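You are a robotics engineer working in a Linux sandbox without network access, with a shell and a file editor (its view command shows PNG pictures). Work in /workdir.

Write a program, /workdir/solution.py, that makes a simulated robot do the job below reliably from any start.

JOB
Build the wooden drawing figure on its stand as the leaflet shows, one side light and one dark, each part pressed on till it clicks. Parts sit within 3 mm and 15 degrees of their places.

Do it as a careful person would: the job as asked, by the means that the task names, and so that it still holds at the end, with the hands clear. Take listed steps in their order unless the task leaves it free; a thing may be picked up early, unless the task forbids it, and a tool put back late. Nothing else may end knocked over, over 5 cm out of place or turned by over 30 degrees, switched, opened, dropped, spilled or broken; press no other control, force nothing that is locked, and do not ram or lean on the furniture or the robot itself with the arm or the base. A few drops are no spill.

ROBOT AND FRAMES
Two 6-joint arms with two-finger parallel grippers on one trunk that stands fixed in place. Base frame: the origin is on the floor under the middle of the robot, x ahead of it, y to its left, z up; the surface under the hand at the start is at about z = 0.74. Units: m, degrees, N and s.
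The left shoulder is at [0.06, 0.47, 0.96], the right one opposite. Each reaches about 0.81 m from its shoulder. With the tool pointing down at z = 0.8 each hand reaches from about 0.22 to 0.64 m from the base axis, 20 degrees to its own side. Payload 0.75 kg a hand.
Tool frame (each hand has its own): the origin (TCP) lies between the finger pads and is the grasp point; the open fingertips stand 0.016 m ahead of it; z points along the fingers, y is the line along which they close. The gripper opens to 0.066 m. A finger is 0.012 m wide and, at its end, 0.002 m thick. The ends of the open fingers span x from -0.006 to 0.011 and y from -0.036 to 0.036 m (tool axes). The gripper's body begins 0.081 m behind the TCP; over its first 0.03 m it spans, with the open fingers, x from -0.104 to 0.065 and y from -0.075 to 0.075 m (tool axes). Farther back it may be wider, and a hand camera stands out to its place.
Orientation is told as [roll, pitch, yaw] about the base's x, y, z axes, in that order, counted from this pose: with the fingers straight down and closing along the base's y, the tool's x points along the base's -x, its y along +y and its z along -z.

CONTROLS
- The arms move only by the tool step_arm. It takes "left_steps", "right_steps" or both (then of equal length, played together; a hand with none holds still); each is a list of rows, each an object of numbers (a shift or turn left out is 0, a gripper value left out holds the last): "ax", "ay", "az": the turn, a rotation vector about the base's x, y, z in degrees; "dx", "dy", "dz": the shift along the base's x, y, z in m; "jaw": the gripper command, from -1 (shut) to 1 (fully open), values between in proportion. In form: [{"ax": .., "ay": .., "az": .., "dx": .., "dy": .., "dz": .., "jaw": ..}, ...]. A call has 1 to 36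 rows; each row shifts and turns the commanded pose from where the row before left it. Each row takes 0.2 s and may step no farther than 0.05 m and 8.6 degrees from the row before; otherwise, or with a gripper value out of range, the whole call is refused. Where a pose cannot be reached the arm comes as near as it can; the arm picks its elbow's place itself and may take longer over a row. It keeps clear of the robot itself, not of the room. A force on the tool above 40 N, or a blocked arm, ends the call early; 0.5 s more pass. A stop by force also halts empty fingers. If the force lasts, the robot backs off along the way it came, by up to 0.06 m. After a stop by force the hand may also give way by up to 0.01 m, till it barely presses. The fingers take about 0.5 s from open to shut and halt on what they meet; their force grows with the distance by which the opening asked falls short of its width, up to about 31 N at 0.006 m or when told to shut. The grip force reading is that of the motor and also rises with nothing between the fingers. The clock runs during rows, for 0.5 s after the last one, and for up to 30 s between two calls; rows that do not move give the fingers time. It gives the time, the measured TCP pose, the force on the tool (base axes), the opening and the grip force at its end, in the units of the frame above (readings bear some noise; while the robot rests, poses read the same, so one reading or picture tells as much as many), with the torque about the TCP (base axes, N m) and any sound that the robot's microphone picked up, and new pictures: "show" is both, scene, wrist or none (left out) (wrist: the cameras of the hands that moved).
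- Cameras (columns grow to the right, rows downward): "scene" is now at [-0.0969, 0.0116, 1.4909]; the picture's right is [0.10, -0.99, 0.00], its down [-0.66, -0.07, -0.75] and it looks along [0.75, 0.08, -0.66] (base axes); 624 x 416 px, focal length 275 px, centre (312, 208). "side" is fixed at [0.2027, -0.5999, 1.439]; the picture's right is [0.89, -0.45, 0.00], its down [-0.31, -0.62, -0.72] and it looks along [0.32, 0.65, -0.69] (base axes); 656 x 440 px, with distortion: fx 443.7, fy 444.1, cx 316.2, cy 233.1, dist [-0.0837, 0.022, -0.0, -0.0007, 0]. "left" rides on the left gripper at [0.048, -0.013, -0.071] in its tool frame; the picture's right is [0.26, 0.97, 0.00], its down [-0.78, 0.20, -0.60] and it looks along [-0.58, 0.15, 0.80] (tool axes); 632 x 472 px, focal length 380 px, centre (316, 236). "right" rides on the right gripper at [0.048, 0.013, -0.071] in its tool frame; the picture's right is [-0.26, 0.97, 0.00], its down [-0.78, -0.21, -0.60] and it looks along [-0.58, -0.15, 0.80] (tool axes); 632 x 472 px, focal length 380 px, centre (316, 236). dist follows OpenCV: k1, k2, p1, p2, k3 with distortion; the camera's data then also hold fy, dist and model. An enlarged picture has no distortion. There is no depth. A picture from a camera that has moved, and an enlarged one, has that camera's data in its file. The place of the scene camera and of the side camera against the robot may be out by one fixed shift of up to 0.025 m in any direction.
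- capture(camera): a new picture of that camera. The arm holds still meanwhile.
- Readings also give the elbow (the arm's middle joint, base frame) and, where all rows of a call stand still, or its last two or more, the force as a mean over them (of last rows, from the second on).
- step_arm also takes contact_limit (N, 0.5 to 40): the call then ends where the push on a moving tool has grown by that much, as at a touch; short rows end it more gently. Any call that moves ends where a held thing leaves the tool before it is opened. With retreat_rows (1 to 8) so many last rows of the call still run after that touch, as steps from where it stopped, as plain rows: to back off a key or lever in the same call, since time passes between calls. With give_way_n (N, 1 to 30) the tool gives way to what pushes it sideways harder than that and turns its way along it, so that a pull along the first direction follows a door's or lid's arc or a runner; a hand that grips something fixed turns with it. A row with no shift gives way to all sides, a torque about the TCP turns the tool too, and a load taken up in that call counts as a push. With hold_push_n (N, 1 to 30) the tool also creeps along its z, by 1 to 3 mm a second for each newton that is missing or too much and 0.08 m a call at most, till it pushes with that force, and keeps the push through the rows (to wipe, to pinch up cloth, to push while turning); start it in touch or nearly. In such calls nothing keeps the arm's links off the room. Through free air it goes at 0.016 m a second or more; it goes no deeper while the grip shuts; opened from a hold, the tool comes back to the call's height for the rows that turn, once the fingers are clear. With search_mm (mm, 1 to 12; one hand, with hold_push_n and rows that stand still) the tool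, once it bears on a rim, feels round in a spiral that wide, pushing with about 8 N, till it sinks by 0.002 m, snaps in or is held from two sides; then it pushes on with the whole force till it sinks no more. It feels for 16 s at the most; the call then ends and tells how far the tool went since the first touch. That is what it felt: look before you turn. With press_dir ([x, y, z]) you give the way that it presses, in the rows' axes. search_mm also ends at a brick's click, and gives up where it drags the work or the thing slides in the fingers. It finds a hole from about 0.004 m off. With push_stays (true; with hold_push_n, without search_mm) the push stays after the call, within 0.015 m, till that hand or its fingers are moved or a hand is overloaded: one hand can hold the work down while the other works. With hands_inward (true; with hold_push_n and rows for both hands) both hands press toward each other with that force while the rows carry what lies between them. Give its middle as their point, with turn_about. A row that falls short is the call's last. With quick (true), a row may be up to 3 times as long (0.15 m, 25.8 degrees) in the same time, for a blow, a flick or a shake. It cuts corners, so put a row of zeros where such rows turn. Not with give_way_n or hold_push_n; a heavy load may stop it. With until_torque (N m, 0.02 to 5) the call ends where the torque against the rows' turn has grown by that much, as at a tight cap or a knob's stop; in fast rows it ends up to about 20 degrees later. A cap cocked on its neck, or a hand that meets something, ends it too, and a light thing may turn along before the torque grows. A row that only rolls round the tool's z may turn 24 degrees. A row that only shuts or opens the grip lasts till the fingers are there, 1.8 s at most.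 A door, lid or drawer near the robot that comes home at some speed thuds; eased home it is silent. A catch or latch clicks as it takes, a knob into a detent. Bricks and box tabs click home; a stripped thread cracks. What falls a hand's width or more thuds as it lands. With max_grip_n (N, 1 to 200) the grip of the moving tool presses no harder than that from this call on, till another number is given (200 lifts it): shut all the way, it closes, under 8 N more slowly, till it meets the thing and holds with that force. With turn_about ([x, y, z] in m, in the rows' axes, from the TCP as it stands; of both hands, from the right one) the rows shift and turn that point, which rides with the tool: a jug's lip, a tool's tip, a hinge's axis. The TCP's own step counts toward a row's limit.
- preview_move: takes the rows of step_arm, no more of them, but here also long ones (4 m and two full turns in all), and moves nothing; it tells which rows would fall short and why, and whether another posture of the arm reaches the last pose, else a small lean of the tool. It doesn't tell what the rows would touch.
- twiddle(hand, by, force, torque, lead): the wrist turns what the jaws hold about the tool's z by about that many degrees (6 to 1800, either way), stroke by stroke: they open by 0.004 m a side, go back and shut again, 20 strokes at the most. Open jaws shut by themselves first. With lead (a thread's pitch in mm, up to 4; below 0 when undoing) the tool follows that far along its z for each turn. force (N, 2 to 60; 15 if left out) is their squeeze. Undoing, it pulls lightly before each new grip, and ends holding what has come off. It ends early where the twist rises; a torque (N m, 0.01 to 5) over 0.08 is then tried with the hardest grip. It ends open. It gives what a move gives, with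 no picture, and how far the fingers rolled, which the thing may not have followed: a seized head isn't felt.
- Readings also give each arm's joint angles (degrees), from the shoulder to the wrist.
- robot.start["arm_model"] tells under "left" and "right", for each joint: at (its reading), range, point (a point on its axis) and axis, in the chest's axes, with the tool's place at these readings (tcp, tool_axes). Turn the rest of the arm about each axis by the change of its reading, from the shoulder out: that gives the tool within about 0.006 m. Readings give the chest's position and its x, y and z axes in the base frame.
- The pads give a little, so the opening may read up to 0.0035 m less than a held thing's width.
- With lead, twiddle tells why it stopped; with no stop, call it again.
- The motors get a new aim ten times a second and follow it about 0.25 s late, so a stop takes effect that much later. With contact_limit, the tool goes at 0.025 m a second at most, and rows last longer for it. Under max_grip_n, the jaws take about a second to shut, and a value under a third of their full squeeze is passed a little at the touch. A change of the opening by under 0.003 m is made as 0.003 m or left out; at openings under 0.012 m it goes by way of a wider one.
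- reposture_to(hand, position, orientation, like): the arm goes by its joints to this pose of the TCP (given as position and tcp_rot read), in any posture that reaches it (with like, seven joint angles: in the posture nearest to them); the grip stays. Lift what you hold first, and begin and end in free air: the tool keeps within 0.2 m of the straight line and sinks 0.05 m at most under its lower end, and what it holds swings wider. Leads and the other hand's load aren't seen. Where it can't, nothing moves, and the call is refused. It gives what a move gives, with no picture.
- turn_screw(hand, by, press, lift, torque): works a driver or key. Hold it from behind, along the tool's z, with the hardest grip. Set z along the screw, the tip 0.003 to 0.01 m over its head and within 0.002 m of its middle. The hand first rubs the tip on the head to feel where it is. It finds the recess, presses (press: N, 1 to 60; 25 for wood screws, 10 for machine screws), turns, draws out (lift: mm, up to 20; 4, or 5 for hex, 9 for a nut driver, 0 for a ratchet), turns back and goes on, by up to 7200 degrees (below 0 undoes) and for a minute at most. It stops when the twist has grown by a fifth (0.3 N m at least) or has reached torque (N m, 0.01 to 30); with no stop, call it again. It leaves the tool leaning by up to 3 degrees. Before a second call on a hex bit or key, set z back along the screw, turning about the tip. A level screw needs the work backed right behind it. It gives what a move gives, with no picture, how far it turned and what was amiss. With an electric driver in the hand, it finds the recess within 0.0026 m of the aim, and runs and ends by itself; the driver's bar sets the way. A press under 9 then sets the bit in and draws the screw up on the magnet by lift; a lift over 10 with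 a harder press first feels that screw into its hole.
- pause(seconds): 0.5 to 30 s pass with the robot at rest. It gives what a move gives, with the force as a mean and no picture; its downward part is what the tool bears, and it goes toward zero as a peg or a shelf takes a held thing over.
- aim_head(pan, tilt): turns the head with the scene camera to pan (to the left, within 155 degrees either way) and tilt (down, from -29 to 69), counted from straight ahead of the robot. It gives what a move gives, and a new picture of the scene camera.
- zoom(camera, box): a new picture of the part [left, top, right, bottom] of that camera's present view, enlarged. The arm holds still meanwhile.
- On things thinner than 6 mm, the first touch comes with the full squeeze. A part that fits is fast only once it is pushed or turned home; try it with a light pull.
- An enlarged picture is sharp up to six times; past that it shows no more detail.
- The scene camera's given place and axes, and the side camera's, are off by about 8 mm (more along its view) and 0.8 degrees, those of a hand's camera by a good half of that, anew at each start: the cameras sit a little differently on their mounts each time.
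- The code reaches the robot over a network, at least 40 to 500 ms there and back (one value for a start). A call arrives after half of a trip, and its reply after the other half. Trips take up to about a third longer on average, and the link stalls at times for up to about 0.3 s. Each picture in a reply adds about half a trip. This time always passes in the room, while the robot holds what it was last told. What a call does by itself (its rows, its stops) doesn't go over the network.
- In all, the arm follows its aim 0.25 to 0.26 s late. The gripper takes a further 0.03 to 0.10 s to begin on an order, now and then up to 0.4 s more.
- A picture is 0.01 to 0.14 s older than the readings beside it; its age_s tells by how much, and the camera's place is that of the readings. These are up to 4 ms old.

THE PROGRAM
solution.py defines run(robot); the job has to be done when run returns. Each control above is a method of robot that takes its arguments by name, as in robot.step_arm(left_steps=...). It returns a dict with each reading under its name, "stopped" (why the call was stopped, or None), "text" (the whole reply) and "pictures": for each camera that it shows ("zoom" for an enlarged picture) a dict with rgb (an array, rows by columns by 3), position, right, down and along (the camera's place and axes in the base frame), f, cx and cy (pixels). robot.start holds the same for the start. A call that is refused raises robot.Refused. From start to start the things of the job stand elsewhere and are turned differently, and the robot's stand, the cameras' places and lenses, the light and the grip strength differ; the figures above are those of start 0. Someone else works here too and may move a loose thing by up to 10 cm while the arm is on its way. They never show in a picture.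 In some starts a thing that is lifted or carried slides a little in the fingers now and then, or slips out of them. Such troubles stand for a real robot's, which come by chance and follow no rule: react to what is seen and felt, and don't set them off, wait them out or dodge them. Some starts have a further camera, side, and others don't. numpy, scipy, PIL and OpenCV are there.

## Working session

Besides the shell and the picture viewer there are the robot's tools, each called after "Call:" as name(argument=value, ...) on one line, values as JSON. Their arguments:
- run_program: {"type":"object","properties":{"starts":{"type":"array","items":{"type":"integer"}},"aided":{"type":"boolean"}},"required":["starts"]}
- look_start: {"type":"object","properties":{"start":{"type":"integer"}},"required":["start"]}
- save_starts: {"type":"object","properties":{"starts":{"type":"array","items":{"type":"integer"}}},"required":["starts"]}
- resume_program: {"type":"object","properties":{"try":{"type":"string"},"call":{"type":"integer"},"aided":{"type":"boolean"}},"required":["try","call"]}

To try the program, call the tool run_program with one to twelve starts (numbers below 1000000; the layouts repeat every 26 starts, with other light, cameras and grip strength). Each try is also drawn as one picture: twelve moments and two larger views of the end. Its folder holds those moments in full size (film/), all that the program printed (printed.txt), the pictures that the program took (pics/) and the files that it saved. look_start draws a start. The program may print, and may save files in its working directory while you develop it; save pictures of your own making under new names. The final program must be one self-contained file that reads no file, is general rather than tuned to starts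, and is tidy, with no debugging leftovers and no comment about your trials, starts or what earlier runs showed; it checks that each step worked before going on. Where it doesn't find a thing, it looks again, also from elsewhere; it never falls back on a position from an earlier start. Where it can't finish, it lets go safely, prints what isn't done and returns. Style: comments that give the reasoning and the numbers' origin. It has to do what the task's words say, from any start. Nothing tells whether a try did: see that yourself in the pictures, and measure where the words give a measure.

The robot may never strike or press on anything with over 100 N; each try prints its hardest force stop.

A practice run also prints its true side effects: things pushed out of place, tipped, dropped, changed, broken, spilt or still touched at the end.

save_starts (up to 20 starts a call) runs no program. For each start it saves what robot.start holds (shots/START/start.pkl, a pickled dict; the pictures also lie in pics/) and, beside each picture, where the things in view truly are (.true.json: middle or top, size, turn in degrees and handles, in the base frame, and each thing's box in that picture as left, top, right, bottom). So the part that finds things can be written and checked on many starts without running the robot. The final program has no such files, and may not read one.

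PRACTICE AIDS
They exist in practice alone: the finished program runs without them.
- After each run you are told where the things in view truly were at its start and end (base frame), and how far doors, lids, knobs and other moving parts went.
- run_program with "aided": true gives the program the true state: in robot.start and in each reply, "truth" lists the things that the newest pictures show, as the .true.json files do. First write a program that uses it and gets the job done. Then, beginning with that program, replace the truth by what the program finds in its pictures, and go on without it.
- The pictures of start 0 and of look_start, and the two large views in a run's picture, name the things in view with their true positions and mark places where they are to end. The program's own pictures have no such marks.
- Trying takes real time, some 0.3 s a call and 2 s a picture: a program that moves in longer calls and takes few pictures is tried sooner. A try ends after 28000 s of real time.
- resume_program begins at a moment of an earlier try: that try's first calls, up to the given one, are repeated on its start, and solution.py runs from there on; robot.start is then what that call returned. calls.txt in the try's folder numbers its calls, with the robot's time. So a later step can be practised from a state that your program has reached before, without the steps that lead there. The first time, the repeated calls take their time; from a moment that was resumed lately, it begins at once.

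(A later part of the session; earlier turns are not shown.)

```bash
cd /workdir && cat src/e_survey.py; cat dev.py
```

```text
# ---------------------------------------------------------------------------
# Finding things on the table
# ---------------------------------------------------------------------------

# The part of the table that is searched (x and y ranges): all that the arms can reach.
AREA = np.array([[0.20, 0.80], [-0.56, 0.56]])
# How far a part's axis tilts from the upright when it lies; this follows from its taper.
LYING = {"shin": 87, "thigh": 86, "upper arm": 93, "forearm": 92, "hand": 98, "hips": 100, "chest": 86, "head": 78}
ROUND = ("shin", "thigh", "upper arm", "forearm", "head")
# Parts in plain view reach a merit of 1.6 to 1.8, look-alikes up to 1.4.
CONVINCING = 1.5
LIMBS = ("shin", "thigh", "upper arm", "forearm", "hand")


def grounded(name, way):
    """A part's pose when it is turned this way, with its middle over the origin and its lowest point level with it."""
    thing = Thing(name, None)
    way = way @ shift(*-thing.middle)
    return shift(0, 0, -apply(way, thing.points)[:, 2].min()) @ way


def rests(name):
    """The ways in which a part can rest. Upright is the last."""
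    kind = kind_of(name)
    ways = [rx(LYING[kind] * DEG)] if kind in LYING else [ry(np.pi / 2), ry(-np.pi / 2)] if kind == "foot" else []
    if kind == "chest":
        ways.append(ways[0] @ rz(np.pi))
    return [grounded(name, way) for way in ways + [np.eye(4)]]


RESTS = {name: rests(name) for name in SHAPES}


@functools.cache
def symmetries(name):
    """The turns that leave a part looking the same."""
    kind = kind_of(name)
    step = 10 if kind in ROUND else 180 if kind in ("hips", "hand") else 360
    return np.array([rz(a * DEG) for a in range(0, 360, step)])


def lean(thing):
    """The turn (a rotation vector) that would lay a thing as it rests on a flat floor."""
    ups = (np.array(RESTS[thing.name])[:, None] @ symmetries(thing.name))[..., 2, :3].reshape(-1, 3)
    return swing(thing.T[:3, :3] @ ups[(ups @ thing.T[2, :3]).argmax()], UP)


def facets(thing):
    """The poses near its own in which a thing may rest. An oval doesn't lie flat, but rolled by 8.2 degrees either way."""
    flat = turn(lean(thing), thing.centre) @ thing.T
    return [flat @ rz(roll * DEG) for roll in ((-8.2, 8.2) if kind_of(thing.name) in OVAL and flat[2, 2] < 0.8 else (0,))]


class Board(Thing):
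    """The board that the kit lies on. Its frame is at the middle of its top."""

    def __init__(self, T):
        across, along, thick = np.divide(BOARD, (2, 2, 1))
        super().__init__("board", T, [box((-across, across), (-along, along), (-thick, 0), "board")])
        self.things = {}

    def inside(self, points):
        """How far points lie within its edges."""
        return (np.multiply(BOARD[:2], MM / 2) - np.abs(apply(inv(self.T), points)[..., :2])).min(-1)

    def floor(self, points):
        """The height of what lies under points. The step is spread over 8 mm, as places are no surer."""
        return TABLE + (FLOOR - TABLE) * ramp(self.inside(points), -1 * MM, 7 * MM)

    def raised(self, points):
        """How much the stand's base adds to the floor under points."""
        if "stand" not in self.things:
            return 0
        height, radius = np.multiply(PROFILES["stand"][-1], MM)
        return height * (np.linalg.norm((points - self.things["stand"].T[:3, 3])[..., :2], axis=-1) < radius)

    def tipped(self, thing):
        """A flat thing's pose; and, if it lies across the edge, the pose that it has when tipped onto the table."""
        inside = self.inside(apply(thing.T, thing.points))
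        if inside.min() > -10 * MM or inside.max() < -4 * MM:
            return [thing.T]
        inward = unit(self.inside(thing.centre + np.eye(3) * MM) - self.inside(thing.centre))
        slope = np.arcsin(min(BOARD[2] * MM / (-inside.min() - 3 * MM), 0.45))
        return [thing.T, turn(np.cross(inward, UP) * slope, thing.centre) @ thing.T]

    def bear(self, thing, eye):
        """Slides a thing along the line of sight till it rests on table, board or stand.

        A picture hardly tells its distance, nor a small part's lean of a few degrees.
        """
        slight = (2.5 if thing.name == "stand" else 6) * DEG
        thing.T = next((T for T in facets(thing) if gap(T, thing.T)[1] < slight), thing.T)
        way, base = unit(thing.centre - eye), self.raised(thing.centre) * (thing.name != "stand")
        for _ in range(3):
            points = apply(thing.T, thing.points)
            high = (points[:, 2] - self.floor(points)).min() - base
            thing.T = shift(*(way / -way[2] if way[2] < -0.4 else -UP) * high * 0.9) @ thing.T


def lying_slack(thing, shifts=4.0, turns=10.0):
    """A loose thing may be off in the table's plane; it may also lean on a pin or the board's edge."""
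    return Slack([thing], shift(*thing.centre), (shifts, shifts, 0.4), (turns / 2, turns / 2, turns))


def tell_facet(view, thing, screens):
    """Lays an oval on the facet that fits its outline better. Fitted freely, it tends to stay halfway."""
    guesses = [Thing(thing.name, T) for T in facets(thing)]
    for guess in guesses:
        fit([view], [guess], [Slack([guess], shift(*guess.centre), (2, 2, 1), (0.5, 0.5, 4))], (2, 1.5, 1, 1), screens)
    best = max(guesses, key=lambda guess: guess.score + 0.03 * (gap(guess.T, thing.T)[1] < 5 * DEG))
    if best.score > thing.score - 0.05:
        thing.T, thing.score = best.T, best.score


def neutral(rgb):
    """The colour that grey would have among these pixels, at the brightness of table and board.

    Against green, the table's red and blue are -0.12 and -0.15 (log), the board's -0.02 and 0.07.
    """
    tints = np.log((rgb + 8) / (rgb[:, 1:2] + 8))
    cast = tints - np.where(tints[:, 2:] > -0.04, (-0.02, 0, 0.07), (-0.12, 0, -0.15))
    plain = np.abs(cast).max(1) < 0.11
    if plain.sum() < 500:
        return np.median(rgb[:, 1])
    return np.median(rgb[plain, 1]) * np.exp(np.median(cast[plain], 0))


class TopView:
    """Pictures from one standpoint, laid onto the table's plane at 1 mm a pixel (rows: x, columns: y)."""

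    def __init__(self, views, screens=()):
        self.views, self.screens, self.eye = views, screens, views[0].T[:3, 3]
        xs, ys = (np.arange(low, high, MM) for low, high in AREA)
        self.grid = np.stack([*np.meshgrid(xs, ys, indexing="ij"), np.full((len(xs), len(ys)), FLOOR)], -1)
        self.rgb = np.zeros(self.grid.shape, np.float32)
        self.wood = np.zeros(self.grid.shape[:2], np.float32)
        self.seen = np.zeros(self.grid.shape[:2], bool)
        for view in views:
            pixels, depth = view.project(self.grid)
            hidden = painted([view.project(apply(screen.T, piece.points))[0] for screen in screens for piece in screen.pieces],
                             view.wood.shape)
            free = sample(cv2.dilate(hidden, np.ones((7, 7))), pixels) == 0
            # Rays flatter than 22 degrees smear what stands on the table over what lies behind it.
            shown = free & view.holds(pixels, 1) & (depth > 0.02) & (unit(self.eye - self.grid)[..., 2] > np.sin(22 * DEG))
            if not shown.any():
                continue
            rgb, wood = sample(view.rgb, pixels)[shown], sample(view.wood, pixels)[shown]
            self.rgb[shown] = rgb / neutral(rgb)
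            self.wood[shown] = wood
            self.seen |= shown
        pale = ramp(self.rgb[..., 0], 0.9, 1.15)
        self.light, self.dark = self.wood * (0.5 + 0.5 * pale), self.wood * (1 - 0.9 * pale)

    def cells(self, points):
        """Where points show in the top view (column, row)."""
        drop = np.maximum(self.eye[2] - points[..., 2:], 0.01)
        flat = self.eye[:2] + (points[..., :2] - self.eye[:2]) * (self.eye[2] - FLOOR) / drop
        return np.clip((flat - AREA[:, 0]) / MM, -5000, 5000)[..., ::-1].astype(np.float32)

    def cover(self, thing, stuffs=("light", "dark", "black")):
        """The mask of what a thing covers."""
        return painted([self.cells(apply(thing.T, piece.points)) for piece in thing.pieces if piece.stuff in stuffs],
                       self.wood.shape)

    def shade(self, name):
        """The map of a part's wood. The other wood counts a little: light parts have shaded rims."""
        return self.wood if name in ("stand", "chest") else self.dark if "dark" in name else self.light

    def likeness(self, thing):
        """How much more of its wood lies within a thing's outline than in a ring around it."""
        clouds = [self.cells(apply(thing.T, piece.points)) for piece in thing.pieces if piece.stuff != "metal"]
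        corner, size = window(np.vstack(clouds), 6)
        weights = stamp(painted([cloud - corner for cloud in clouds], size[::-1]), 9)
        return (cut(self.shade(thing.name), corner, size) * weights).sum()

    def find_board(self):
        r, g, b = np.moveaxis(np.log(self.rgb + 0.05), -1, 0)
        blue = cv2.morphologyEx(((b > g - 0.03) & (b > r + 0.02) & self.seen).astype(np.uint8), cv2.MORPH_OPEN, np.ones((9, 9)))
        blue = cv2.resize(blue.astype(np.float32), None, fx=0.25, fy=0.25, interpolation=cv2.INTER_AREA) - 0.4
        found = []
        for yaw in np.arange(-30, 31, 2) * DEG:
            corners = apply(rz(yaw), np.multiply([(-1, -1, 0), (-1, 1, 0), (1, 1, 0), (1, -1, 0)], BOARD) / 8)[:, 1::-1]
            mask = np.zeros((201, 201), np.float32)
            cv2.fillConvexPoly(mask, np.round(corners + 100).astype(np.int32), 1)
            _, best, _, (column, row) = cv2.minMaxLoc(cv2.matchTemplate(np.pad(blue, 100), mask, cv2.TM_CCORR))
            found.append((best / mask.sum(), yaw, self.grid[4 * row + 2, 4 * column + 2]))
        best, yaw, middle = max(found, key=lambda entry: entry[0])
        return Board(shift(*middle) @ rz(yaw)) if best > 0.2 else None

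    def clutter(self, board, things):
        """Points on what is neither table, board nor part. White beyond the board is the standing leaflet."""
        r, g, b = np.moveaxis(np.log(self.rgb + 0.05), -1, 0)
        other = self.seen & ((g < r + 0.03) | (g > 0.4)) & (board.inside(self.grid) < -0.01)
        local = apply(inv(board.T), self.grid)
        for thing in things:
            other &= cv2.dilate(self.cover(thing), np.ones((13, 13))) == 0
        white = other & (g > 0.3) & (np.abs(r - b) < 0.3) & (local[..., 0] > 0.15) & (np.abs(local[..., 1]) < 0.42)
        points = []
        for mask, grow, heights in ((other, 35, (0.015, 0.035)), (white, 11, np.arange(0, 0.28, 0.015))):
            mask = cv2.morphologyEx(cv2.morphologyEx(mask.astype(np.uint8), cv2.MORPH_CLOSE, np.ones((5, 5))),
                                    cv2.MORPH_OPEN, np.ones((grow, grow)))[::12, ::12]
            if grow == 11:
                mask = mask & (np.cumsum(mask, 0) == 1)
            # The leaflet leans back by about a quarter of its height.
            points += [self.grid[::12, ::12][mask > 0] + (0.25 * height * (grow == 11), 0, height) for height in heights]
        return np.vstack(points)

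    def guesses(self, name, board, blob):
        """The best poses of a part within a blob (left, top, width, height, area), by masks at 2 mm a pixel."""
        middle = self.grid[blob[1] + blob[3] // 2, blob[0] + blob[2] // 2].copy()
        middle[2] = board.floor(middle)
        solid = [piece.points for piece in SHAPES[name] if piece.stuff in ("light", "dark")]
        found = []
        for way in RESTS[name]:
            yaws = np.arange(0, 360, 360 if upright_round(name, way) else 12) * DEG
            clouds = [self.cells(apply(way, points) @ axis_turns(2, -yaws) + middle) / 2 for points in solid]
            corner, size = window(np.concatenate(clouds, 1).reshape(-1, 2), 3)
            room = np.maximum(blob[2:4] // 2 - size // 3, 8) + size
            start = (blob[:2] + blob[2:4] // 2) // 2 - room // 2
            shade = cv2.resize(cut(self.shade(name), 2 * start, 2 * room), tuple(room), interpolation=cv2.INTER_AREA)
            tried = []
            for k, yaw in enumerate(yaws):
                mask = painted([cloud[k] - corner for cloud in clouds], size[::-1])
                if 4 * mask.sum() > 2.2 * blob[4]:
                    continue
                _, best, _, at = cv2.minMaxLoc(cv2.matchTemplate(shade, stamp(mask, 5), cv2.TM_CCORR))
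                tried.append((best, yaw, middle + np.r_[(start + at - corner)[::-1] * 2 * MM, 0]))
            # A part looks much alike from several sides: keep the best pose of each quarter turn.
            while tried:
                best, yaw, at = max(tried, key=lambda entry: entry[0])
                found.append((best, name, at, shift(*at) @ rz(yaw) @ way))
                tried = [entry for entry in tried if np.cos(entry[1] - yaw) < 0.3]
        return [entry for entry in found if entry[0] > 0.3]

    def turn_stand(self, stand):
        """Turns the stand so that its prints lie on the palest and the darkest patch."""
        spots = np.array([(x, y, 18) for x in (-LEGS, LEGS) for y in range(-28, 10, 4)]) * MM

        def contrast(T):
            cream, dark = sample(self.rgb, self.cells(apply(T, spots))[None]).reshape(2, -1, 3)
            return cream[:, 2].mean() - dark[:, 0].mean()
        stand.T = max((stand.T @ rz(yaw * DEG) for yaw in range(0, 360, 5)), key=contrast)

    def judge(self, thing, board, known, reaches):
        """Fits a guess and gives its merit: up to 1 for its edges, up to 1 for its mask, less for leaning."""
        views = [view for view in self.views if view.holds(view.project(thing.centre)[0], -60)]
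        near = [other for other in known if np.linalg.norm(other.centre - thing.centre) < 0.12]
        fit(views, [thing], [lying_slack(thing)], reaches, [*near, board, *self.screens])
        board.bear(thing, self.eye)
        thing.merit = thing.score + self.likeness(thing) - min(0.25 * np.linalg.norm(lean(thing)), 0.12)
        return thing.merit

    def second_guess(self, thing, board, known):
        """Tries a thing that fits poorly in all its rests and turns about its spot, then in poses near the best."""
        at = np.r_[thing.centre[:2], board.floor(thing.centre)]
        # Propped against something, an oval may stand on its edge.
        ways = RESTS[thing.name] + [grounded(thing.name, way @ rz(np.pi / 2)) for way in RESTS[thing.name][:-1] if kind_of(thing.name) in OVAL]
        poses = [T for way in ways for yaw in range(0, 360, 30) for T in board.tipped(Thing(thing.name, shift(*at) @ rz(yaw * DEG) @ way))]
        for _ in range(3):
            guesses = [Thing(thing.name, T) for T in poses]
            guesses.sort(key=lambda guess: -self.judge(guess, board, known, (4, 2.5, 2)))
            thing = max([thing, *guesses[:4]], key=lambda guess: self.judge(guess, board, known, (2, 1.5, 1)))
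            if thing.merit > CONVINCING:
                break
            poses = [shift(x * MM, y * MM) @ turn(np.multiply(turns, DEG), thing.centre) @ thing.T @ rz(roll * DEG)
                     for x, y, roll, *turns in RANDOM.normal(0, (4, 3, 25, 12, 12, 15), (24, 6))]
        return thing

    def find(self, names, board, known=(), decoys=()):
        """Finds these things among the wooden blobs, apart from the things known. Decoys are finds that proved wrong."""
        taken = np.zeros(self.wood.shape, np.uint8)
        for thing in known:
            taken |= self.cover(thing)
        free = ((self.wood > 0.5) & (cv2.dilate(taken, np.ones((3, 3))) == 0)).astype(np.uint8)
        _, labels, blobs, _ = cv2.connectedComponentsWithStats(cv2.morphologyEx(free, cv2.MORPH_OPEN, np.ones((5, 5))))
        guesses = []
        for label, blob in enumerate(blobs):
            if label == 0 or blob[4] < 110 or blob[2:4].max() > 330:
                continue
            mine = labels == label
            pale = (self.light[mine] > self.dark[mine]).sum()
            for name in names:
                if (blob[4] - pale if "dark" in name else pale) > 80:
                    guesses += self.guesses(name, board, blob)
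        # Only guesses that come near the best one for their spot are worth fitting, and few of them finely.
        rough = []
        merits, spots = np.array([g[0] for g in guesses]), np.array([g[2] for g in guesses])
        for best, name, at, T in guesses:
            if best > 0.78 * merits[np.linalg.norm(spots - at, axis=1) < 0.012].max():
                for thing in [Thing(name, way) for way in board.tipped(Thing(name, T))]:
                    if name == "stand":
                        self.turn_stand(thing)
                    if self.judge(thing, board, known, (3.5, 2)) > 0.6:
                        rough.append(thing)
        merits, spots = np.array([t.merit for t in rough]), np.array([t.centre for t in rough])
        fine = [thing for thing, at in zip(rough, spots)
                if thing.merit > merits[np.linalg.norm(spots - at, axis=1) < 0.012].max() - 0.35
                and self.judge(thing, board, known, (2, 1.5, 1)) > 1.0]
        chosen = {}
        for thing in sorted(fine, key=lambda thing: -thing.merit):
            mask = self.cover(thing)
            if thing.name in chosen or (mask & taken).sum() > 0.3 * mask.sum():
                continue
            if thing.merit < CONVINCING and thing.name != "stand":
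                thing = self.second_guess(thing, board, [*known, *chosen.values()])
            if thing.merit > CONVINCING or not is_decoy(thing, decoys):
                chosen[thing.name] = thing
                taken |= self.cover(thing)
        return chosen


def find_on_base(view, name, board, known, decoys):
    """The likeliest pose of a part that has fallen onto the stand's base, or None.

    Wood on wood leaves only edges to go by; those of the things known don't count.
    """
    explained = KDTree(Outline(view, known).pixels)

    def news(guess, reaches):
        fit([view], [guess], [lying_slack(guess)], reaches, known)
        board.bear(guess, view.T[:3, 3])
        line = Outline(view, [guess], known)
        if len(line.places) < 20 or is_decoy(guess, decoys):
            return -np.inf
        miss, sure = line.find(1 * MM)
        fresh = explained.query(line.pixels)[0] > 1.5 * MM * line.scale
        return (np.minimum(2 * sure, 1) * (np.abs(miss) < 0.7 * MM) - 0.4) @ fresh / np.sqrt(len(fresh))

    spots = np.array([(x, y, 18) for x in range(-45, 46, 9) for y in range(-45, 46, 9) if np.hypot(x, y) < 50]) * MM
    guesses = [Thing(name, board.things["stand"].T @ shift(*spot) @ rz(yaw * DEG) @ way)
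               for spot in spots for way in RESTS[name] for yaw in range(0, 360, 360 if upright_round(name, way) else 24)]
    guesses.sort(key=lambda guess: -news(guess, (4, 2.5)))
    best = max(guesses[:60], key=lambda guess: news(guess, (3, 2, 1.5, 1)))
    log("on base", view, [best], known, best.centre / MM, news(best, (1,)))
    return best if news(best, (1,)) > 0.3 else None


def upright_round(name, way):
    return way[2, 2] > 0.9 and kind_of(name) in ROUND + ("stand",)


def is_decoy(thing, decoys):
    return any(decoy.name == thing.name and np.linalg.norm(thing.centre - decoy.centre) < 0.02 for decoy in decoys)


def painted(clouds, shape):
    """The mask of the convex hulls of these clouds of pixels."""
    mask = np.zeros(shape, np.uint8)
    for cloud in clouds:
        cv2.fillConvexPoly(mask, np.round(cv2.convexHull(cloud.astype(np.float32)) * 8).astype(np.int32), 1, shift=3)
    return mask


def window(cloud, margin):
    corner = np.floor(cloud.min(0)).astype(int) - margin
    return corner, np.ceil(cloud.max(0)).astype(int) + margin + 1 - corner


def stamp(mask, width):
    """Weights that give the mean within a mask less the mean in a ring around it."""
    ring = cv2.dilate(mask, np.ones((width, width))) - mask
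    return mask * np.float32(1 / max(mask.sum(), 1)) - ring * np.float32(1 / max(ring.sum(), 1))


def level(views, board):
    """Corrects the scene camera's height and tilt by the board's known size."""
    # The camera may be off by a fixed 25 mm and a further 8 mm and 0.8 degrees.
    slacks = [Slack(views, shift(*views[0].T[:3, 3]), (0.01, 0.01, 16), (0.8, 0.8, 0.001)),
              Slack([board], board.T, (30, 30, 0.01), (0.001, 0.001, 5))]
    fit(views, [board], slacks, (20, 15, 10, 6, 4, 3, 2))


import glob,json,pickle,os,sys,time
for _f in sorted(glob.glob('/workdir/src/[a-y]_*.py')): exec(compile(open(_f).read(),_f,'exec'))
from mont import mont
np.set_printoptions(precision=2,suppress=True,linewidth=200)
def load(f):
    p=json.load(open(f[:-4]+'.json')); p['rgb']=cv2.imread(f)[:,:,::-1].copy(); return p
def draw(v,things,screens=(),gain=1,k=1):
    im=cv2.resize(np.clip(v.rgb[:,:,::-1]*gain,0,255).astype(np.uint8),None,fx=k,fy=k)
    o=Outline(v,things,screens)
    if len(o.places):
        d,s=o.find(.0008)
        for p,a,b,sc in zip(o.pixels,d,s,o.scale): cv2.circle(im,tuple(np.round(((p+.5)*k-.5)*8).astype(int)),8,(255,255,0) if b>.3 and abs(a)<max(.0005,1/sc) else (255,0,255),-1,cv2.LINE_AA,3)
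    return im
class Fake:
    def __init__(s,start): s.start=pickle.load(open(f'/workdir/shots/{start%26 if start%26<20 else 0}/start.pkl','rb'))
def cell(path):
    d=pickle.load(open(path,'rb')); s=int(path.split('start')[1].split('/')[0])
    c=Worker(Fake(s)); c.things={n:Thing(n,T) for n,T in d['things'].items()}; c.clutter=d['clutter']; c.built=d['built']; c.scene_fix=d['fix']
    c.board=Board(d['board']); c.board.things=c.things
    for a in c.arms:
        for k,v in d['arms'][a.name].items(): setattr(a,k,v)
        a.T=a.tool(a.q)
        if path.startswith("states"): a.note_pose(c.home(a)); a.aim=a.q
    return c

def state(run,call):
    s=int(run.split('start')[1])
    class U(pickle.Unpickler):
        def persistent_load(_,p): return globals()[p[1]] if p[0]=='cls' else SHAPES[p[1]] if p[0]=='shape' else Fake(s)
    return upgrade(U(open('/workdir/runs/%s/state%04d.pkl'%(run,call),'rb')).load())
def upgrade(c):
    c.__dict__.setdefault('decoys',[]); c.board.things=c.things
    for a in c.arms: a.__dict__.setdefault('barred',[])
    return c

def logged(run,n):
    "the view, things and screens of debug picture n"
    calls,T,things,screens=pickle.load(open(f'/workdir/runs/{run}/d{n:03d}.pkl','rb'))
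    im=cv2.imread(f'/workdir/runs/{run}/d{n:03d}.jpg'); best=None
    for f in glob.glob(f'/workdir/runs/{run}/pics/*.png'):
        k=int(os.path.basename(f).split('_')[0])
        if not calls-6<=k<=calls+60: continue
        o=cv2.imread(f)
        if o.shape!=im.shape: continue
        e=np.abs(cv2.GaussianBlur(o,(0,0),.8).astype(int)-im).mean()
        if best is None or e<best[0]: best=e,f
    v=View(load(best[1])); v.T=T
    return v,things,screens

def picture_of(run,n):
    "the raw picture behind debug picture n"
    calls=pickle.load(open(f'/workdir/runs/{run}/d{n:03d}.pkl','rb'))[0]
    im=cv2.imread(f'/workdir/runs/{run}/d{n:03d}.jpg'); best=None
    for f in glob.glob(f'/workdir/runs/{run}/pics/*.png'):
        k=int(os.path.basename(f).split('_')[0])
        if not calls-6<=k<=calls+60: continue
        o=cv2.imread(f)
        if o.shape!=im.shape: continue
        e=np.abs(cv2.GaussianBlur(o,(0,0),.8).astype(int)-im).mean()
        if best is None or e<best[0]: best=e,f
    return load(best[1])
def noted(run,n): return pickle.load(open(f'/workdir/runs/{run}/d{n:03d}.pkl','rb'))
def last_state(run,call):
    k=max(k for k in (int(f[-8:-4]) for f in glob.glob(f'/workdir/runs/{run}/state*.pkl')) if k<=call)
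    return state(run,k)
class Replay:
    def __init__(s,pics): s.pics=list(pics); s.snaps=0
    def __call__(s,control,**k):
        p=s.pics.pop(0); return {'pictures':{n:p for n in ('zoom','left','right','scene')}}
def show(*w):
    out=[];w=list(w)
    while w:
        x=w.pop(0)
        if isinstance(x,View):
            t,s=w.pop(0),w.pop(0); SHOWN.append(draw(x,t,s)); out.append(' '.join('%s:%.2f'%(a.name[:2]+a.name.split()[-1][:2],a.score) for a in t if a.seen>10))
        elif isinstance(x,(float,np.floating)): out.append('%.2f'%x)
        elif isinstance(x,np.ndarray): out.append('['+' '.join('%.1f'%v for v in x.ravel())+']')
        else: out.append(str(x))
    print(*out)
SHOWN=[]
def sheet(path,ims,cols,k=.8):
    fs=[]
    for i,im in enumerate(ims): cv2.imwrite(f'/tmp/s{i}.png',im); fs.append(f'/tmp/s{i}.png')
    os.system(f'python3 /workdir/mont.py {path} {cols} {k} '+' '.join(fs))
```

```bash
cd /workdir && cat lg.py; for s in 37 8 17 18; do echo "== $s"; cat runs/037_start$s/printed.txt | head -30; done; echo; grep -n "STEP\|SETBACK" runs/037_start37/log.txt | cut -c1-170 | head -50
```

```text
import sys,re
run,a,b=sys.argv[1],int(sys.argv[2]),int(sys.argv[3]); pat=sys.argv[4] if len(sys.argv)>4 else None
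for l in open(f'runs/{run}/log.txt'):
    w=l.rstrip().split(' '); n=int(w[0][1:]); t=' '.join(w[3:])
    if not a<=n<=b or re.match(r"reply \w+ None \['stops so far[^']*'\]$",t): continue
    if pat=='m':
        if re.match(r' d\d|held|look|settled|tips|miss|closed|stock|figure|put down',t): continue
        t=re.sub(r'inhand.*','',t); t=t.replace("reply step_arm None ",'')
    elif pat and not re.search(pat,t): continue
    print(n,t[:210])
== 37
Setback at the stand: the left arm was stopped (stopped in row 7 (left hand): the held thing left the tool; the commanded pose is now the measured one).
  at call 45
Setback at the light hand: the left arm was stopped (stopped in row 4 (left hand): the held thing left the tool; the commanded pose is now the measured one).
  at call 956
Setback at the light hand: no hand can take the light hand.
  at call 973
Setback at the light hand: no hand can take the light hand.
  at call 985
Setback at the light hand: no hand can take the light hand.
  at call 1004
Setback at the light hand: no hand can take the light hand.
  at call 1016
Setback at the light hand: no hand can take the light hand.
  at call 1031
1031 calls 3051 s
== 8
Setback at the dark foot: the dark foot doesn't go down its pin.
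  at call 215
Setback at the light shin: the left arm was stopped (out of reach).
  at call 371
Setback at the light hand: the left arm was stopped (stopped in row 5 (left hand): the held thing left the tool; the commanded pose is now the measured one).
  at call 959
Setback at the light hand: the left arm was stopped (stopped in row 1 (left hand): the held thing left the tool; the commanded pose is now the measured one).
  at call 1031
Setback at the light upper arm: the light upper arm is not to be seen.
  at call 1076
Setback at the light upper arm: the light upper arm is not to be seen.
  at call 1117
Setback at the light upper arm: the light upper arm is not to be seen.
  at call 1160
1160 calls 4517 s
== 17
Setback at the light foot: the right arm was stopped (stopped in row 3 (right hand): the held thing left the tool; the commanded pose is now the measured one).
  at call 94
Setback at the light hand: the light hand and its seat don't show where they should.
  at call 903
Setback at the light hand: the left arm was stopped (stopped in row 27 (left hand): the held thing left the tool; the commanded pose is now the measured one).
  at call 939
Setback at the light hand: the left arm was stopped (stopped in row 9 (left hand): the held thing left the tool; the commanded pose is now the measured one).
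  at call 992
Setback at the light hand: no hand can take the light hand.
  at call 1018
Setback at the light hand: the light hand is not to be seen.
  at call 1100
Setback at the light hand: the light hand is not to be seen.
  at call 1181
1181 calls 5304 s
== 18
Setback at the stand: the right arm was stopped (out of reach).
  at call 84
Setback at the dark foot: the right arm was stopped (stopped in row 5 (right hand): the force on the tool passed its limit at 40 N (the readings are from after the stop); the commanded pose is now the measured one).
  at call 341
All parts are on their pins, but 2 of them weren't heard to click.
1137 calls 3292 s

6:c9 100s 42p STEP chest right 31.60 False True [0.0 0.0] True [-5.7 1.2 -8.1] [-7.8 2.3 5.9]
18:c30 182s 50p STEP hips left 16.05 False True [0.0 0.0] False [1.6 4.4 -8.8] [3.0 8.3 4.7]
27:c45 234s 52p SETBACK the left arm was stopped (stopped in row 7 (left hand): the held thing left the tool; the commanded pose is now the measured one)
29:c55 273s 69p STEP dark foot left 22.32 False False [0.0 0.0] True [-1.7 3.0 -9.4] [-4.7 8.1 3.4]
41:c78 344s 77p STEP light foot left 56.26 False True [0.0 0.0] False [-5.5 -4.6 -6.9] [5.3 4.5 -7.2]
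53:c101 411s 80p STEP stand left 1.24 True False [0.0 0.0] True [2.2 -1.3 -9.7] [-8.4 4.8 -2.6]
66:c131 549s 137p STEP light foot left 25.78 False False [0.0 0.0] True [2.2 1.3 -9.7] [-8.4 -4.8 -2.6]
78:c153 618s 147p STEP light foot left 17.87 False False [0.0 0.0] True [7.7 -0.0 -6.4] [-6.4 0.0 -7.7]
90:c176 680s 154p STEP light foot left 8.49 True False [0.0 0.0] True [6.9 -0.0 -7.2] [-7.2 0.0 -6.9]
128:c218 811s 162p STEP dark foot left 14.17 False False [0.0 0.0] True [-0.0 -6.0 -8.0] [-0.0 -8.0 6.0]
140:c242 883s 173p STEP dark foot right 8.49 True False [0.0 0.0] True [7.0 -0.0 -7.2] [-7.2 0.0 -7.0]
220:c329 1099s 184p STEP light shin left 0.85 True False [0.0 0.0] True [-0.0 -9.8 -1.7] [0.1 1.7 -9.8]
265:c375 1237s 192p STEP dark shin right 0.38 True False [0.0 0.0] True [0.1 9.4 -3.4] [0.0 -3.4 -9.4]
310:c428 1371s 201p STEP light thigh left 0.00 True False [0.0 0.0] True [-0.0 -9.4 -3.4] [0.1 3.4 -9.4]
348:c469 1478s 207p STEP dark thigh right 0.42 True False [0.0 0.0] True [0.0 9.8 -1.7] [0.0 -1.7 -9.8]
393:c521 1620s 215p STEP hips left 3.19 True False [0.0 0.0] False [10.0 0.0 0.0] [-0.0 0.0 10.0]
432:c565 1751s 226p STEP chest right 8.23 False False [0.0 0.0] False [4.1 -7.2 -5.6] [-2.8 4.8 -8.3]
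444:c587 1813s 229p STEP chest right 3.04 True False [0.0 0.0] True [0.0 6.0 -8.0] [-0.1 8.0 6.0]
489:c636 1942s 238p STEP head left 0.40 True False [0.0 0.0] True [0.1 -8.8 -4.7] [0.0 4.7 -8.8]
534:c682 2052s 246p STEP light upper arm left 0.61 True False [0.0 0.0] True [0.1 -9.8 -1.7] [0.0 -1.7 9.8]
572:c726 2166s 257p STEP dark upper arm right 0.44 True False [0.0 0.0] True [-0.1 10.0 -0.0] [-0.0 -0.0 -10.0]
617:c775 2289s 267p STEP light forearm left 4.39 True False [0.0 0.0] True [0.1 -10.0 -0.0] [0.0 -0.0 10.0]
655:c818 2402s 276p STEP dark forearm right 3.05 True False [0.0 0.0] True [-0.0 9.7 2.6] [0.1 -2.6 9.7]
701:c871 2557s 286p STEP light hand left 10.67 False False [0.5 0.0] False [6.1 3.5 -7.1] [-6.1 -3.5 -7.1]
708:c887 2609s 289p STEP light hand left 9.67 False False [0.5 0.0] False [-5.3 -3.1 -7.9] [-6.8 -3.9 6.2]
710:c890 2620s 290p STEP light hand left 11.25 False False [0.5 0.0] False [6.1 3.5 -7.1] [-6.1 -3.5 -7.1]
720:c911 2676s 295p STEP light hand left 15.10 False False [0.5 0.0] False [-4.6 -2.6 -8.5] [-7.3 -4.2 5.3]
732:c933 2729s 297p STEP light hand left 7.88 True False [0.5 0.0] False [8.3 0.1 -5.6] [5.6 0.1 8.3]
752:c956 2809s 304p SETBACK the left arm was stopped (stopped in row 4 (left hand): the held thing left the tool; the commanded pose is now the measured one)
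758:c973 2860s 313p SETBACK no hand can take the light hand
764:c985 2898s 320p SETBACK no hand can take the light hand
774:c1004 2959s 330p SETBACK no hand can take the light hand
780:c1016 2996s 337p SETBACK no hand can take the light hand
788:c1031 3051s 346p SETBACK no hand can take the light hand
```

```bash
cd /workdir && python3 lg.py 037_start37 25 48 | cut -c1-220; echo; python3 lg.py 037_start17 75 96 | cut -c1-220
```

```text
25 look right d008 dath:0.31 [0.2 -0.2 -0.4] [-2.0 0.1 -0.7]
26 put down 1 [-0.3 -0.3 1.6] [-10.6 -3.6 7.4]
30 look right d009 dath:0.29 ch:0.85 [-3.3 -1.8 -3.5] [-1.2 -4.4 1.6]
30 STEP hips left 16.05 False True [0.0 0.0] False [1.6 4.4 -8.8] [3.0 8.3 4.7]
34 look left d010 he:0.91 hi:0.92 liupar:0.88 lifo:0.89 bo:0.83 [4.2 -4.3 -2.4] [-0.3 -0.3 -1.4]
36 look left d011 hi:0.91 lifo:0.87 bo:0.77 [4.2 -4.6 -2.4] [-0.5 -0.2 -1.2]
38 look left d012 hi:0.87 lifo:0.87 bo:0.69 [4.5 -4.4 -2.5] [-0.8 0.1 -1.4]
39 miss [0.5 -1.7 -0.1] [0.0 0.4 -0.1] tips 0.43 lean [-4.9 -21.9 0.0]
40 closed 5 58.50 59.14
41 closed 14 55.00 59.14
43 held d013 hi:0.85 [-1.8 0.0 -0.6] [7.8 5.9 -8.8] 54.00 1
45 reply step_arm stopped in row 7 (left hand): the held thing left the tool; the commanded pose is now the measured one ['stopped in row 7 (left hand): the held thing left the tool; the commanded pose is now the 
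45 SETBACK the left arm was stopped (stopped in row 7 (left hand): the held thing left the tool; the commanded pose is now the measured one)

78 look left d023 lish:0.83 lifa:0.88 st:0.87 lifo:0.76 [-11.4 0.7 -7.5] [2.9 2.8 -0.1]
78 STEP chest right 12.04 False False [0.0 -4.0] False [4.1 7.2 -5.6] [-2.8 -4.8 -8.3]
82 look right d024 ch:0.82 hi:0.05 liupar:0.81 bo:0.48 [2.9 1.9 0.9] [-0.1 0.7 -0.9]
84 look right d025 ch:0.85 bo:0.81 [2.7 1.6 1.2] [0.7 0.4 -1.3]
86 look right d026 ch:0.86 bo:0.76 [2.8 1.7 1.3] [0.7 0.4 -1.2]
89 miss [1.2 -0.4 0.6] [0.1 0.1 0.1] tips 1.09 lean [-8.0 -1.7 0.0]
90 closed 5 44.70 46.85
91 closed 12 44.40 46.85
93 held d027 ch:0.81 [-0.8 -0.6 -0.1] [-0.5 1.4 0.0] 44.40 1
94 reply step_arm stopped in row 3 (right hand): the held thing left the tool; the commanded pose is now the measured one ['stopped in row 3 (right hand): the held thing left the tool; the commanded pose is now th
94 SETBACK the right arm was stopped (stopped in row 3 (right hand): the held thing left the tool; the commanded pose is now the measured one)
```

```bash
cd /workdir && for r in runs/03[3-7]_*; do echo "$r: $(grep BUILT $r/log.txt | awk '{for(i=5;i<=NF;i++) if ($i ~ /^-?[0-9]+$/) {printf "%s ", $i; break}}')"; done; cat t27.py; python3 t27.py 037_start37 037_start8 037_start17 037_start18 | cut -c1-260
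```

```text
runs/033_start1: 
runs/033_start7: 
runs/034_start0: 
runs/034_start28: 
runs/034_start35: 0 0 0 0 0 0 0 0 0 0 
runs/034_start37: 
runs/035_start37: 
runs/036_start13: 0 0 0 0 0 0 0 0 0 0 0 0 0 0 0 
runs/036_start3: 
runs/036_start37: 0 0 0 0 0 0 0 
runs/036_start54: 0 0 0 0 0 0 0 0 0 0 0 0 0 
runs/037_start17: 0 0 0 0 0 0 0 0 0 0 0 0 0 
runs/037_start18: 0 0 0 0 0 0 0 0 0 1 2 2 2 2 2 
runs/037_start37: 0 0 0 0 0 0 0 0 0 0 0 0 0 
runs/037_start8: 0 0 0 0 0 0 0 0 0 1 2 2 2 
import re,glob,sys
# one line per mounted part
for run in sys.argv[1:]:
    print(run); cur=''
    for l in open('runs/'+run+'/log.txt'):
        w=l.rstrip().split(' ')
        if len(w)<4: continue
        z=lambda: re.findall(r'\[([^\]]*)\]',l)[0].split()
        if w[3]=='STEP': cur=w[0]
        if w[3]=='push': cur+=' %s:%s'%(w[4],z()[2])
        if w[3] in('dip','down'): cur+=' %s%s'%(w[3][:2],z()[2])
        if w[3]=='reply' and 'heard' in l: cur+=' <'+re.findall(r"heard: ([^']*)",l)[0]+'>'
        if w[3]=='sight' and ' di' in cur: cur+=' s(%s)'%','.join(z())
        if w[3]=='SETBACK': cur+=' SETBACK'
        if w[3]=='BUILT':
            if len(cur)>75 or '<snap>' not in cur: print('  ',' '.join(w[4:-3]),cur)
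            cur=''
037_start37
   dark foot 0 c242 di7.8 do7.5 3:6.2 s(-1.8,2.6,8.0) s(-0.5,2.1,14.1) s(-1.7,1.6,12.6) di7.0 do6.3 3:1.0 s(-0.1,-0.6,0.4) 3:0.4 6:0.5 9:0.3 12:0.2 <snap> 15:0.2 <pop> s(-1.5,-0.9,1.4) 3:1.4 6:1.3 9:1.1 <snap> 12:0.3
037_start8
   dark foot 0 c237 di7.6 do7.5 3:6.6 s(-1.3,2.1,7.9) s(-2.3,3.3,17.4) s(-2.6,2.1,15.7) s(-0.6,1.3,11.2) s(-0.9,1.4,11.8) s(-1.3,1.4,12.9) di6.4 do6.2 3:5.1 s(-0.6,-1.3,4.2) 3:-0.9 6:-0.9 9:-1.0 12:-0.9 15:-0.9 s(-0.3,-0.9,-1.5) s(-0.1,-1.0,0.1) 3:-0.4 6:-0.5 
   light upper arm 1 c687 di5.0 do0.1 s(0.1,0.1,-0.1) 3:-0.5 6:-0.4 9:-0.6 12:-0.6 15:-0.5 s(0.2,0.1,-0.1) s(0.3,-0.1,-0.4) 3:-0.7 6:-0.7 9:-0.7 12:-0.7 15:-0.9 s(0.4,-0.2,-0.4)
   dark upper arm 2 c764 di5.4 do5.2 3:-0.1 s(-0.4,0.0,0.1) 3:-0.1 6:-0.1 9:0.0 12:0.0 15:-0.1 s(-0.5,0.0,0.1) s(-0.5,0.0,0.3) 3:0.1 6:0.4 9:0.1 12:0.1 15:-0.0 s(-0.4,0.0,0.1)
   light forearm 2 c838 di6.2 do1.1 s(0.1,-0.4,1.0) 3:0.3 <snap> 6:-0.7 9:-0.7 12:-0.7 15:-3.4 s(-0.0,0.1,-0.2)
   dark forearm 2 c889 di4.3 do1.3 s(-0.5,0.0,1.2) 3:0.8 <snap> 6:0.0 9:0.0 12:0.0 15:0.0 s(-0.9,0.2,0.4)
037_start17
   light foot 0 c172 di6.6 do2.3 s(0.2,-0.6,2.1) 3:0.3 6:0.2 9:0.2 <snap> 12:0.0 <pop> s(0.4,-0.1,0.2) <snap>
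037_start18
   light foot 0 c227 di5.8 do1.5 s(0.6,-0.8,0.9) 3:1.0 6:1.0 9:1.0 <snap> 12:0.9 <pop> s(0.6,-0.7,0.7) s(0.5,0.7,1.2) 3:1.2 6:1.2 9:1.1 12:0.9 <snap> 15:0.4
   light upper arm 1 c781 di5.1 do0.7 s(0.1,0.2,1.2) 3:-1.0 6:-1.1 9:-1.1 12:-1.5 15:-1.6 s(0.0,0.1,-0.6) s(0.1,0.0,-0.2) 3:-0.9 6:-1.2 9:-1.4 12:-1.6 15:-1.7 s(0.0,-0.0,-0.6)
   dark upper arm 2 c853 di5.1 do4.6 3:-0.2 s(-0.4,-0.1,0.2) 3:-0.2 6:-0.5 9:-0.5 12:-0.6 15:-0.7 s(-0.5,-0.2,0.2) s(-0.6,-0.2,0.0) 3:-0.6 6:-0.8 9:-0.9 12:-0.9 15:-0.9 s(-0.6,-0.0,-0.2)
   light forearm 2 c928 di3.4 do1.7 s(0.3,0.0,1.2) 3:1.3 <snap> 6:0.2 9:0.2 12:0.2 15:0.2 s(0.4,-0.0,0.1)
   dark forearm 2 c980 di5.4 do1.2 s(-0.3,-0.2,1.4) 3:0.9 <snap> 6:-0.2 9:-0.3 12:-0.3 15:-0.4 s(-0.3,0.2,0.5)
   light hand 2 c1034 di2.6 do2.0 s(0.4,-0.0,1.3) 3:1.5 <snap> 6:0.3 9:0.3 12:0.2 15:0.1 s(0.2,-0.0,-0.2)
   dark hand 2 c1082 di6.9 do1.1 s(0.5,0.0,1.4) 3:1.0 <snap> 6:-0.2 9:-0.1 12:-0.1 15:-0.5 s(-0.2,-0.1,0.3)grep: runs/035_start37/log.txt: No such file or directory
```

```bash
cd /workdir && python3 lg.py 037_start8 165 225 m | cut -c1-200; echo; python3 lg.py 037_start8 355 375 | cut -c1-250; echo;  python3 lg.py 037_start18 70 86 | cut -c1-250; echo; python3 lg.py 037_start18 310 345 m | cut -c1-200
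```

```text
165 ['heard: snap']
165 push 3 [-0.5 -1.1 0.3] [-9.3 -13.4 11.4] 16.70
166 eased [-0.6 -1.1 0.3] [-1.4 -0.8 4.9]
170 BUILT light foot 0 [0.0 0.0 -0.1]
170 STEP dark foot right 4.95 True False [0.0 0.0] True [7.7 -0.1 -6.4] [-6.4 0.0 -7.7]
193 hypotheses [0.0 0.0 0.0] 251.18
193 hypotheses [0.0 0.0 -0.0] 254.09
193 hypotheses [-2.6 0.2 1.4] 455.35 455.44
193 sight [-4.9 -36.6 55.6] [-2.1 -1.2 0.1] off [-2.4 8.0 -0.6] [-1.2 -0.3 -0.3] site [465.5 -28.9 750.2] [-0.1 -0.3 -90.5]
199 hypotheses [0.0 0.0 0.0] 379.39
199 sight [-1.9 1.4 14.5] [-0.0 -0.6 -0.8] off [-2.7 8.6 -0.7] [-0.9 -0.1 -0.0] site [465.5 -28.4 750.2] [-0.1 -0.3 -90.4]
200 dip [-0.3 -0.2 7.0] [-3.4 -5.3 5.7]
201 down [-0.4 0.0 6.8] [-13.3 -14.7 13.0]
202 push 3 [-0.3 0.1 6.9] [-9.3 -12.0 16.1] 16.00
205 hypotheses [0.0 0.0 0.0] 341.19
205 sight [-0.2 0.0 6.9] [0.3 -3.9 -1.3] off [-2.7 8.6 -0.8] [-0.9 -0.1 0.0] site [465.7 -28.4 750.2] [-0.1 -0.3 -90.3]
207 push 3 [-0.4 -0.2 6.7] [-10.4 -12.7 17.5] 16.00
208 push 6 [-0.4 -0.0 6.5] [-8.4 -8.3 19.7] 16.00
209 eased [-0.4 -0.3 6.4] [-5.8 -7.1 3.3]
212 hypotheses [0.0 0.0 0.0] 333.22
212 sight [-0.2 -0.3 6.6] [0.8 -5.1 -0.8] off [-2.7 8.5 -0.9] [-0.9 -0.1 0.0] site [465.8 -28.3 750.2] [-0.1 -0.3 -90.3]
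215 SETBACK the dark foot doesn't go down its pin

357 BUILT dark foot 0 [0.0 0.0 1.8]
357 STEP light shin left 2.97 True False [0.0 0.0] True [-1.7 -9.7 -1.7] [0.3 1.7 -9.9]
361 look left d144 lish:0.91 [1.5 -15.6 0.3] [-0.4 -6.4 0.4]
363 look left d145 lish:0.45 [1.5 -15.6 0.3] [-0.4 -6.4 0.4]
365 look left d146 lish:0.23 [1.5 -15.6 0.3] [-0.4 -6.4 0.4]
367 look left d147 lish:0.91 [2.4 -16.5 0.9] [-0.3 -8.5 1.0]
367 STEP light shin left 6.87 True False [0.0 0.0] True [0.0 -8.3 -5.5] [-0.0 -5.5 8.3]
370 look left d148 he:0.92 lish:0.83 lith:0.74 lifa:0.86 lifo:0.79 bo:0.58 [-6.2 2.1 -5.8] [2.1 -0.0 -0.2]
371 reply step_arm None ["left hand out of reach, approached as far as the arm can: row 11 (row 11: the arm would meet the robot's body; short by 0.003 m and 1.0 degrees)"]
371 SETBACK the left arm was stopped (out of reach)

71 held d020 liupar:0.74 [-0.9 0.4 -0.5] [1.4 0.2 -0.6] 54.90 1
73 look right d021 dash:0.69 daha:0.01 bo:0.31 [9.8 1.0 8.8] [6.2 1.9 3.2]
75 look right d022 daha:0.06 [9.8 1.0 8.8] [6.2 1.9 3.2]
76 put down 1 [-1.4 -1.0 3.3] [-7.4 -4.0 15.7]
80 look right d023 daupar:0.49 dash:0.16 daha:0.86 liupar:0.59 bo:0.65 [6.4 1.8 7.8] [5.4 -1.8 3.5]
80 stock doubtful [] MISSING []
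80 STEP dark foot right 9.48 False False [0.0 0.0] True [0.0 8.3 -5.6] [-0.0 -5.6 -8.3]
83 look right d024 dafo:0.68 bo:0.85 [0.3 -6.5 0.9] [1.7 -4.3 4.0]
84 reply step_arm None ["right hand out of reach, approached as far as the arm can: row 4 (row 4: the arm would meet the robot's body; short by 0.008 m and 2.0 degrees)"]
84 SETBACK the right arm was stopped (out of reach)

332 STEP dark foot right 6.77 False False [0.0 0.0] True [0.0 7.7 -6.4] [-0.0 -6.4 -7.7]
341 reply step_arm stopped in row 5 (right hand): the force on the tool passed its limit at 40 N (the readings are from after the stop); the commanded pose is now the measured one ['stops so far: 1, t
341 SETBACK the right arm was stopped (stopped in row 5 (right hand): the force on the tool passed its limit at 40 N (the readings are from after the stop); the commanded pose is now the measured one)
```

```bash
cd /workdir && cp -r src src_ctx11 && cat t28.py | head -40; ls runs | tail -30; for r in runs/03[4-7]_*; do echo $r $(ls $r | grep -v "^d[0-9]\|^state" | tr '\n' ' '); done | head -3
```

```text
exec(open('dev.py').read())
import re
def tint(view,line,mask):
    px=(line.pixels-line.normals*(2.5*MM*line.scale)[:,None])[mask]
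    return np.median(np.log(sample(view.rgb,px[None])[0]+8),0) if mask.sum()>7 else np.full(3,np.nan)
for run in ('037_start8','037_start18','037_start17','037_start37','036_start13','036_start3','036_start54'):
    ns=[int(re.search(r' d(\d+)',l)[1]) for l in open(f'runs/{run}/log.txt') if re.search(r' look .* ch:0\.[6-9]',l)]
    out=[]
    for n in ns[::max(1,len(ns)//9)]:
        v,th,sc=logged(run,n); things=[Thing(a,T) for a,T in th if a!='board']; ch=[t for t in things if t.name=='chest'][0]
        line=Outline(v,[ch],[t for t in things if t is not ch]+[Thing('h',sc[0][1],fingers(.04))]*0)
        x=apply(inv(ch.T),line.places)[:,0]/MM; wood=(line.stuff!='metal')&(sample(v.wood,(line.pixels-line.normals*(2.5*MM*line.scale)[:,None])[None])[0]>.5)
        L,B,D=(tint(v,line,wood&m) for m in (x<-32,abs(x)<28,x>32))
        f=lambda c:'%2.0f/%3.0f'%(100*((c-B)[0]-(c-B)[1]),100*(c-B)[1])
        out.append(f(L)+' '+f(D))
    print(run[4:],' | '.join(out))
026_start9
027_start4
027_start8
027_start9
028_start9
029_start9
030_start4
030_start9
031_start16
031_start4
031_start9
032_start28
032_start30
032_start35
032_start37
033_start1
033_start7
034_start0
034_start28
034_start35
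034_start37
035_start37
036_start13
036_start3
036_start37
036_start54
037_start17
037_start18
037_start37
037_start8
runs/034_start0 calls.txt film film.png log.txt pics printed.txt raw.txt solution.py
runs/034_start28 calls.txt film film.png log.txt pics printed.txt raw.txt solution.py
runs/034_start35 calls.txt film film.png log.txt pics printed.txt raw.txt solution.py
```

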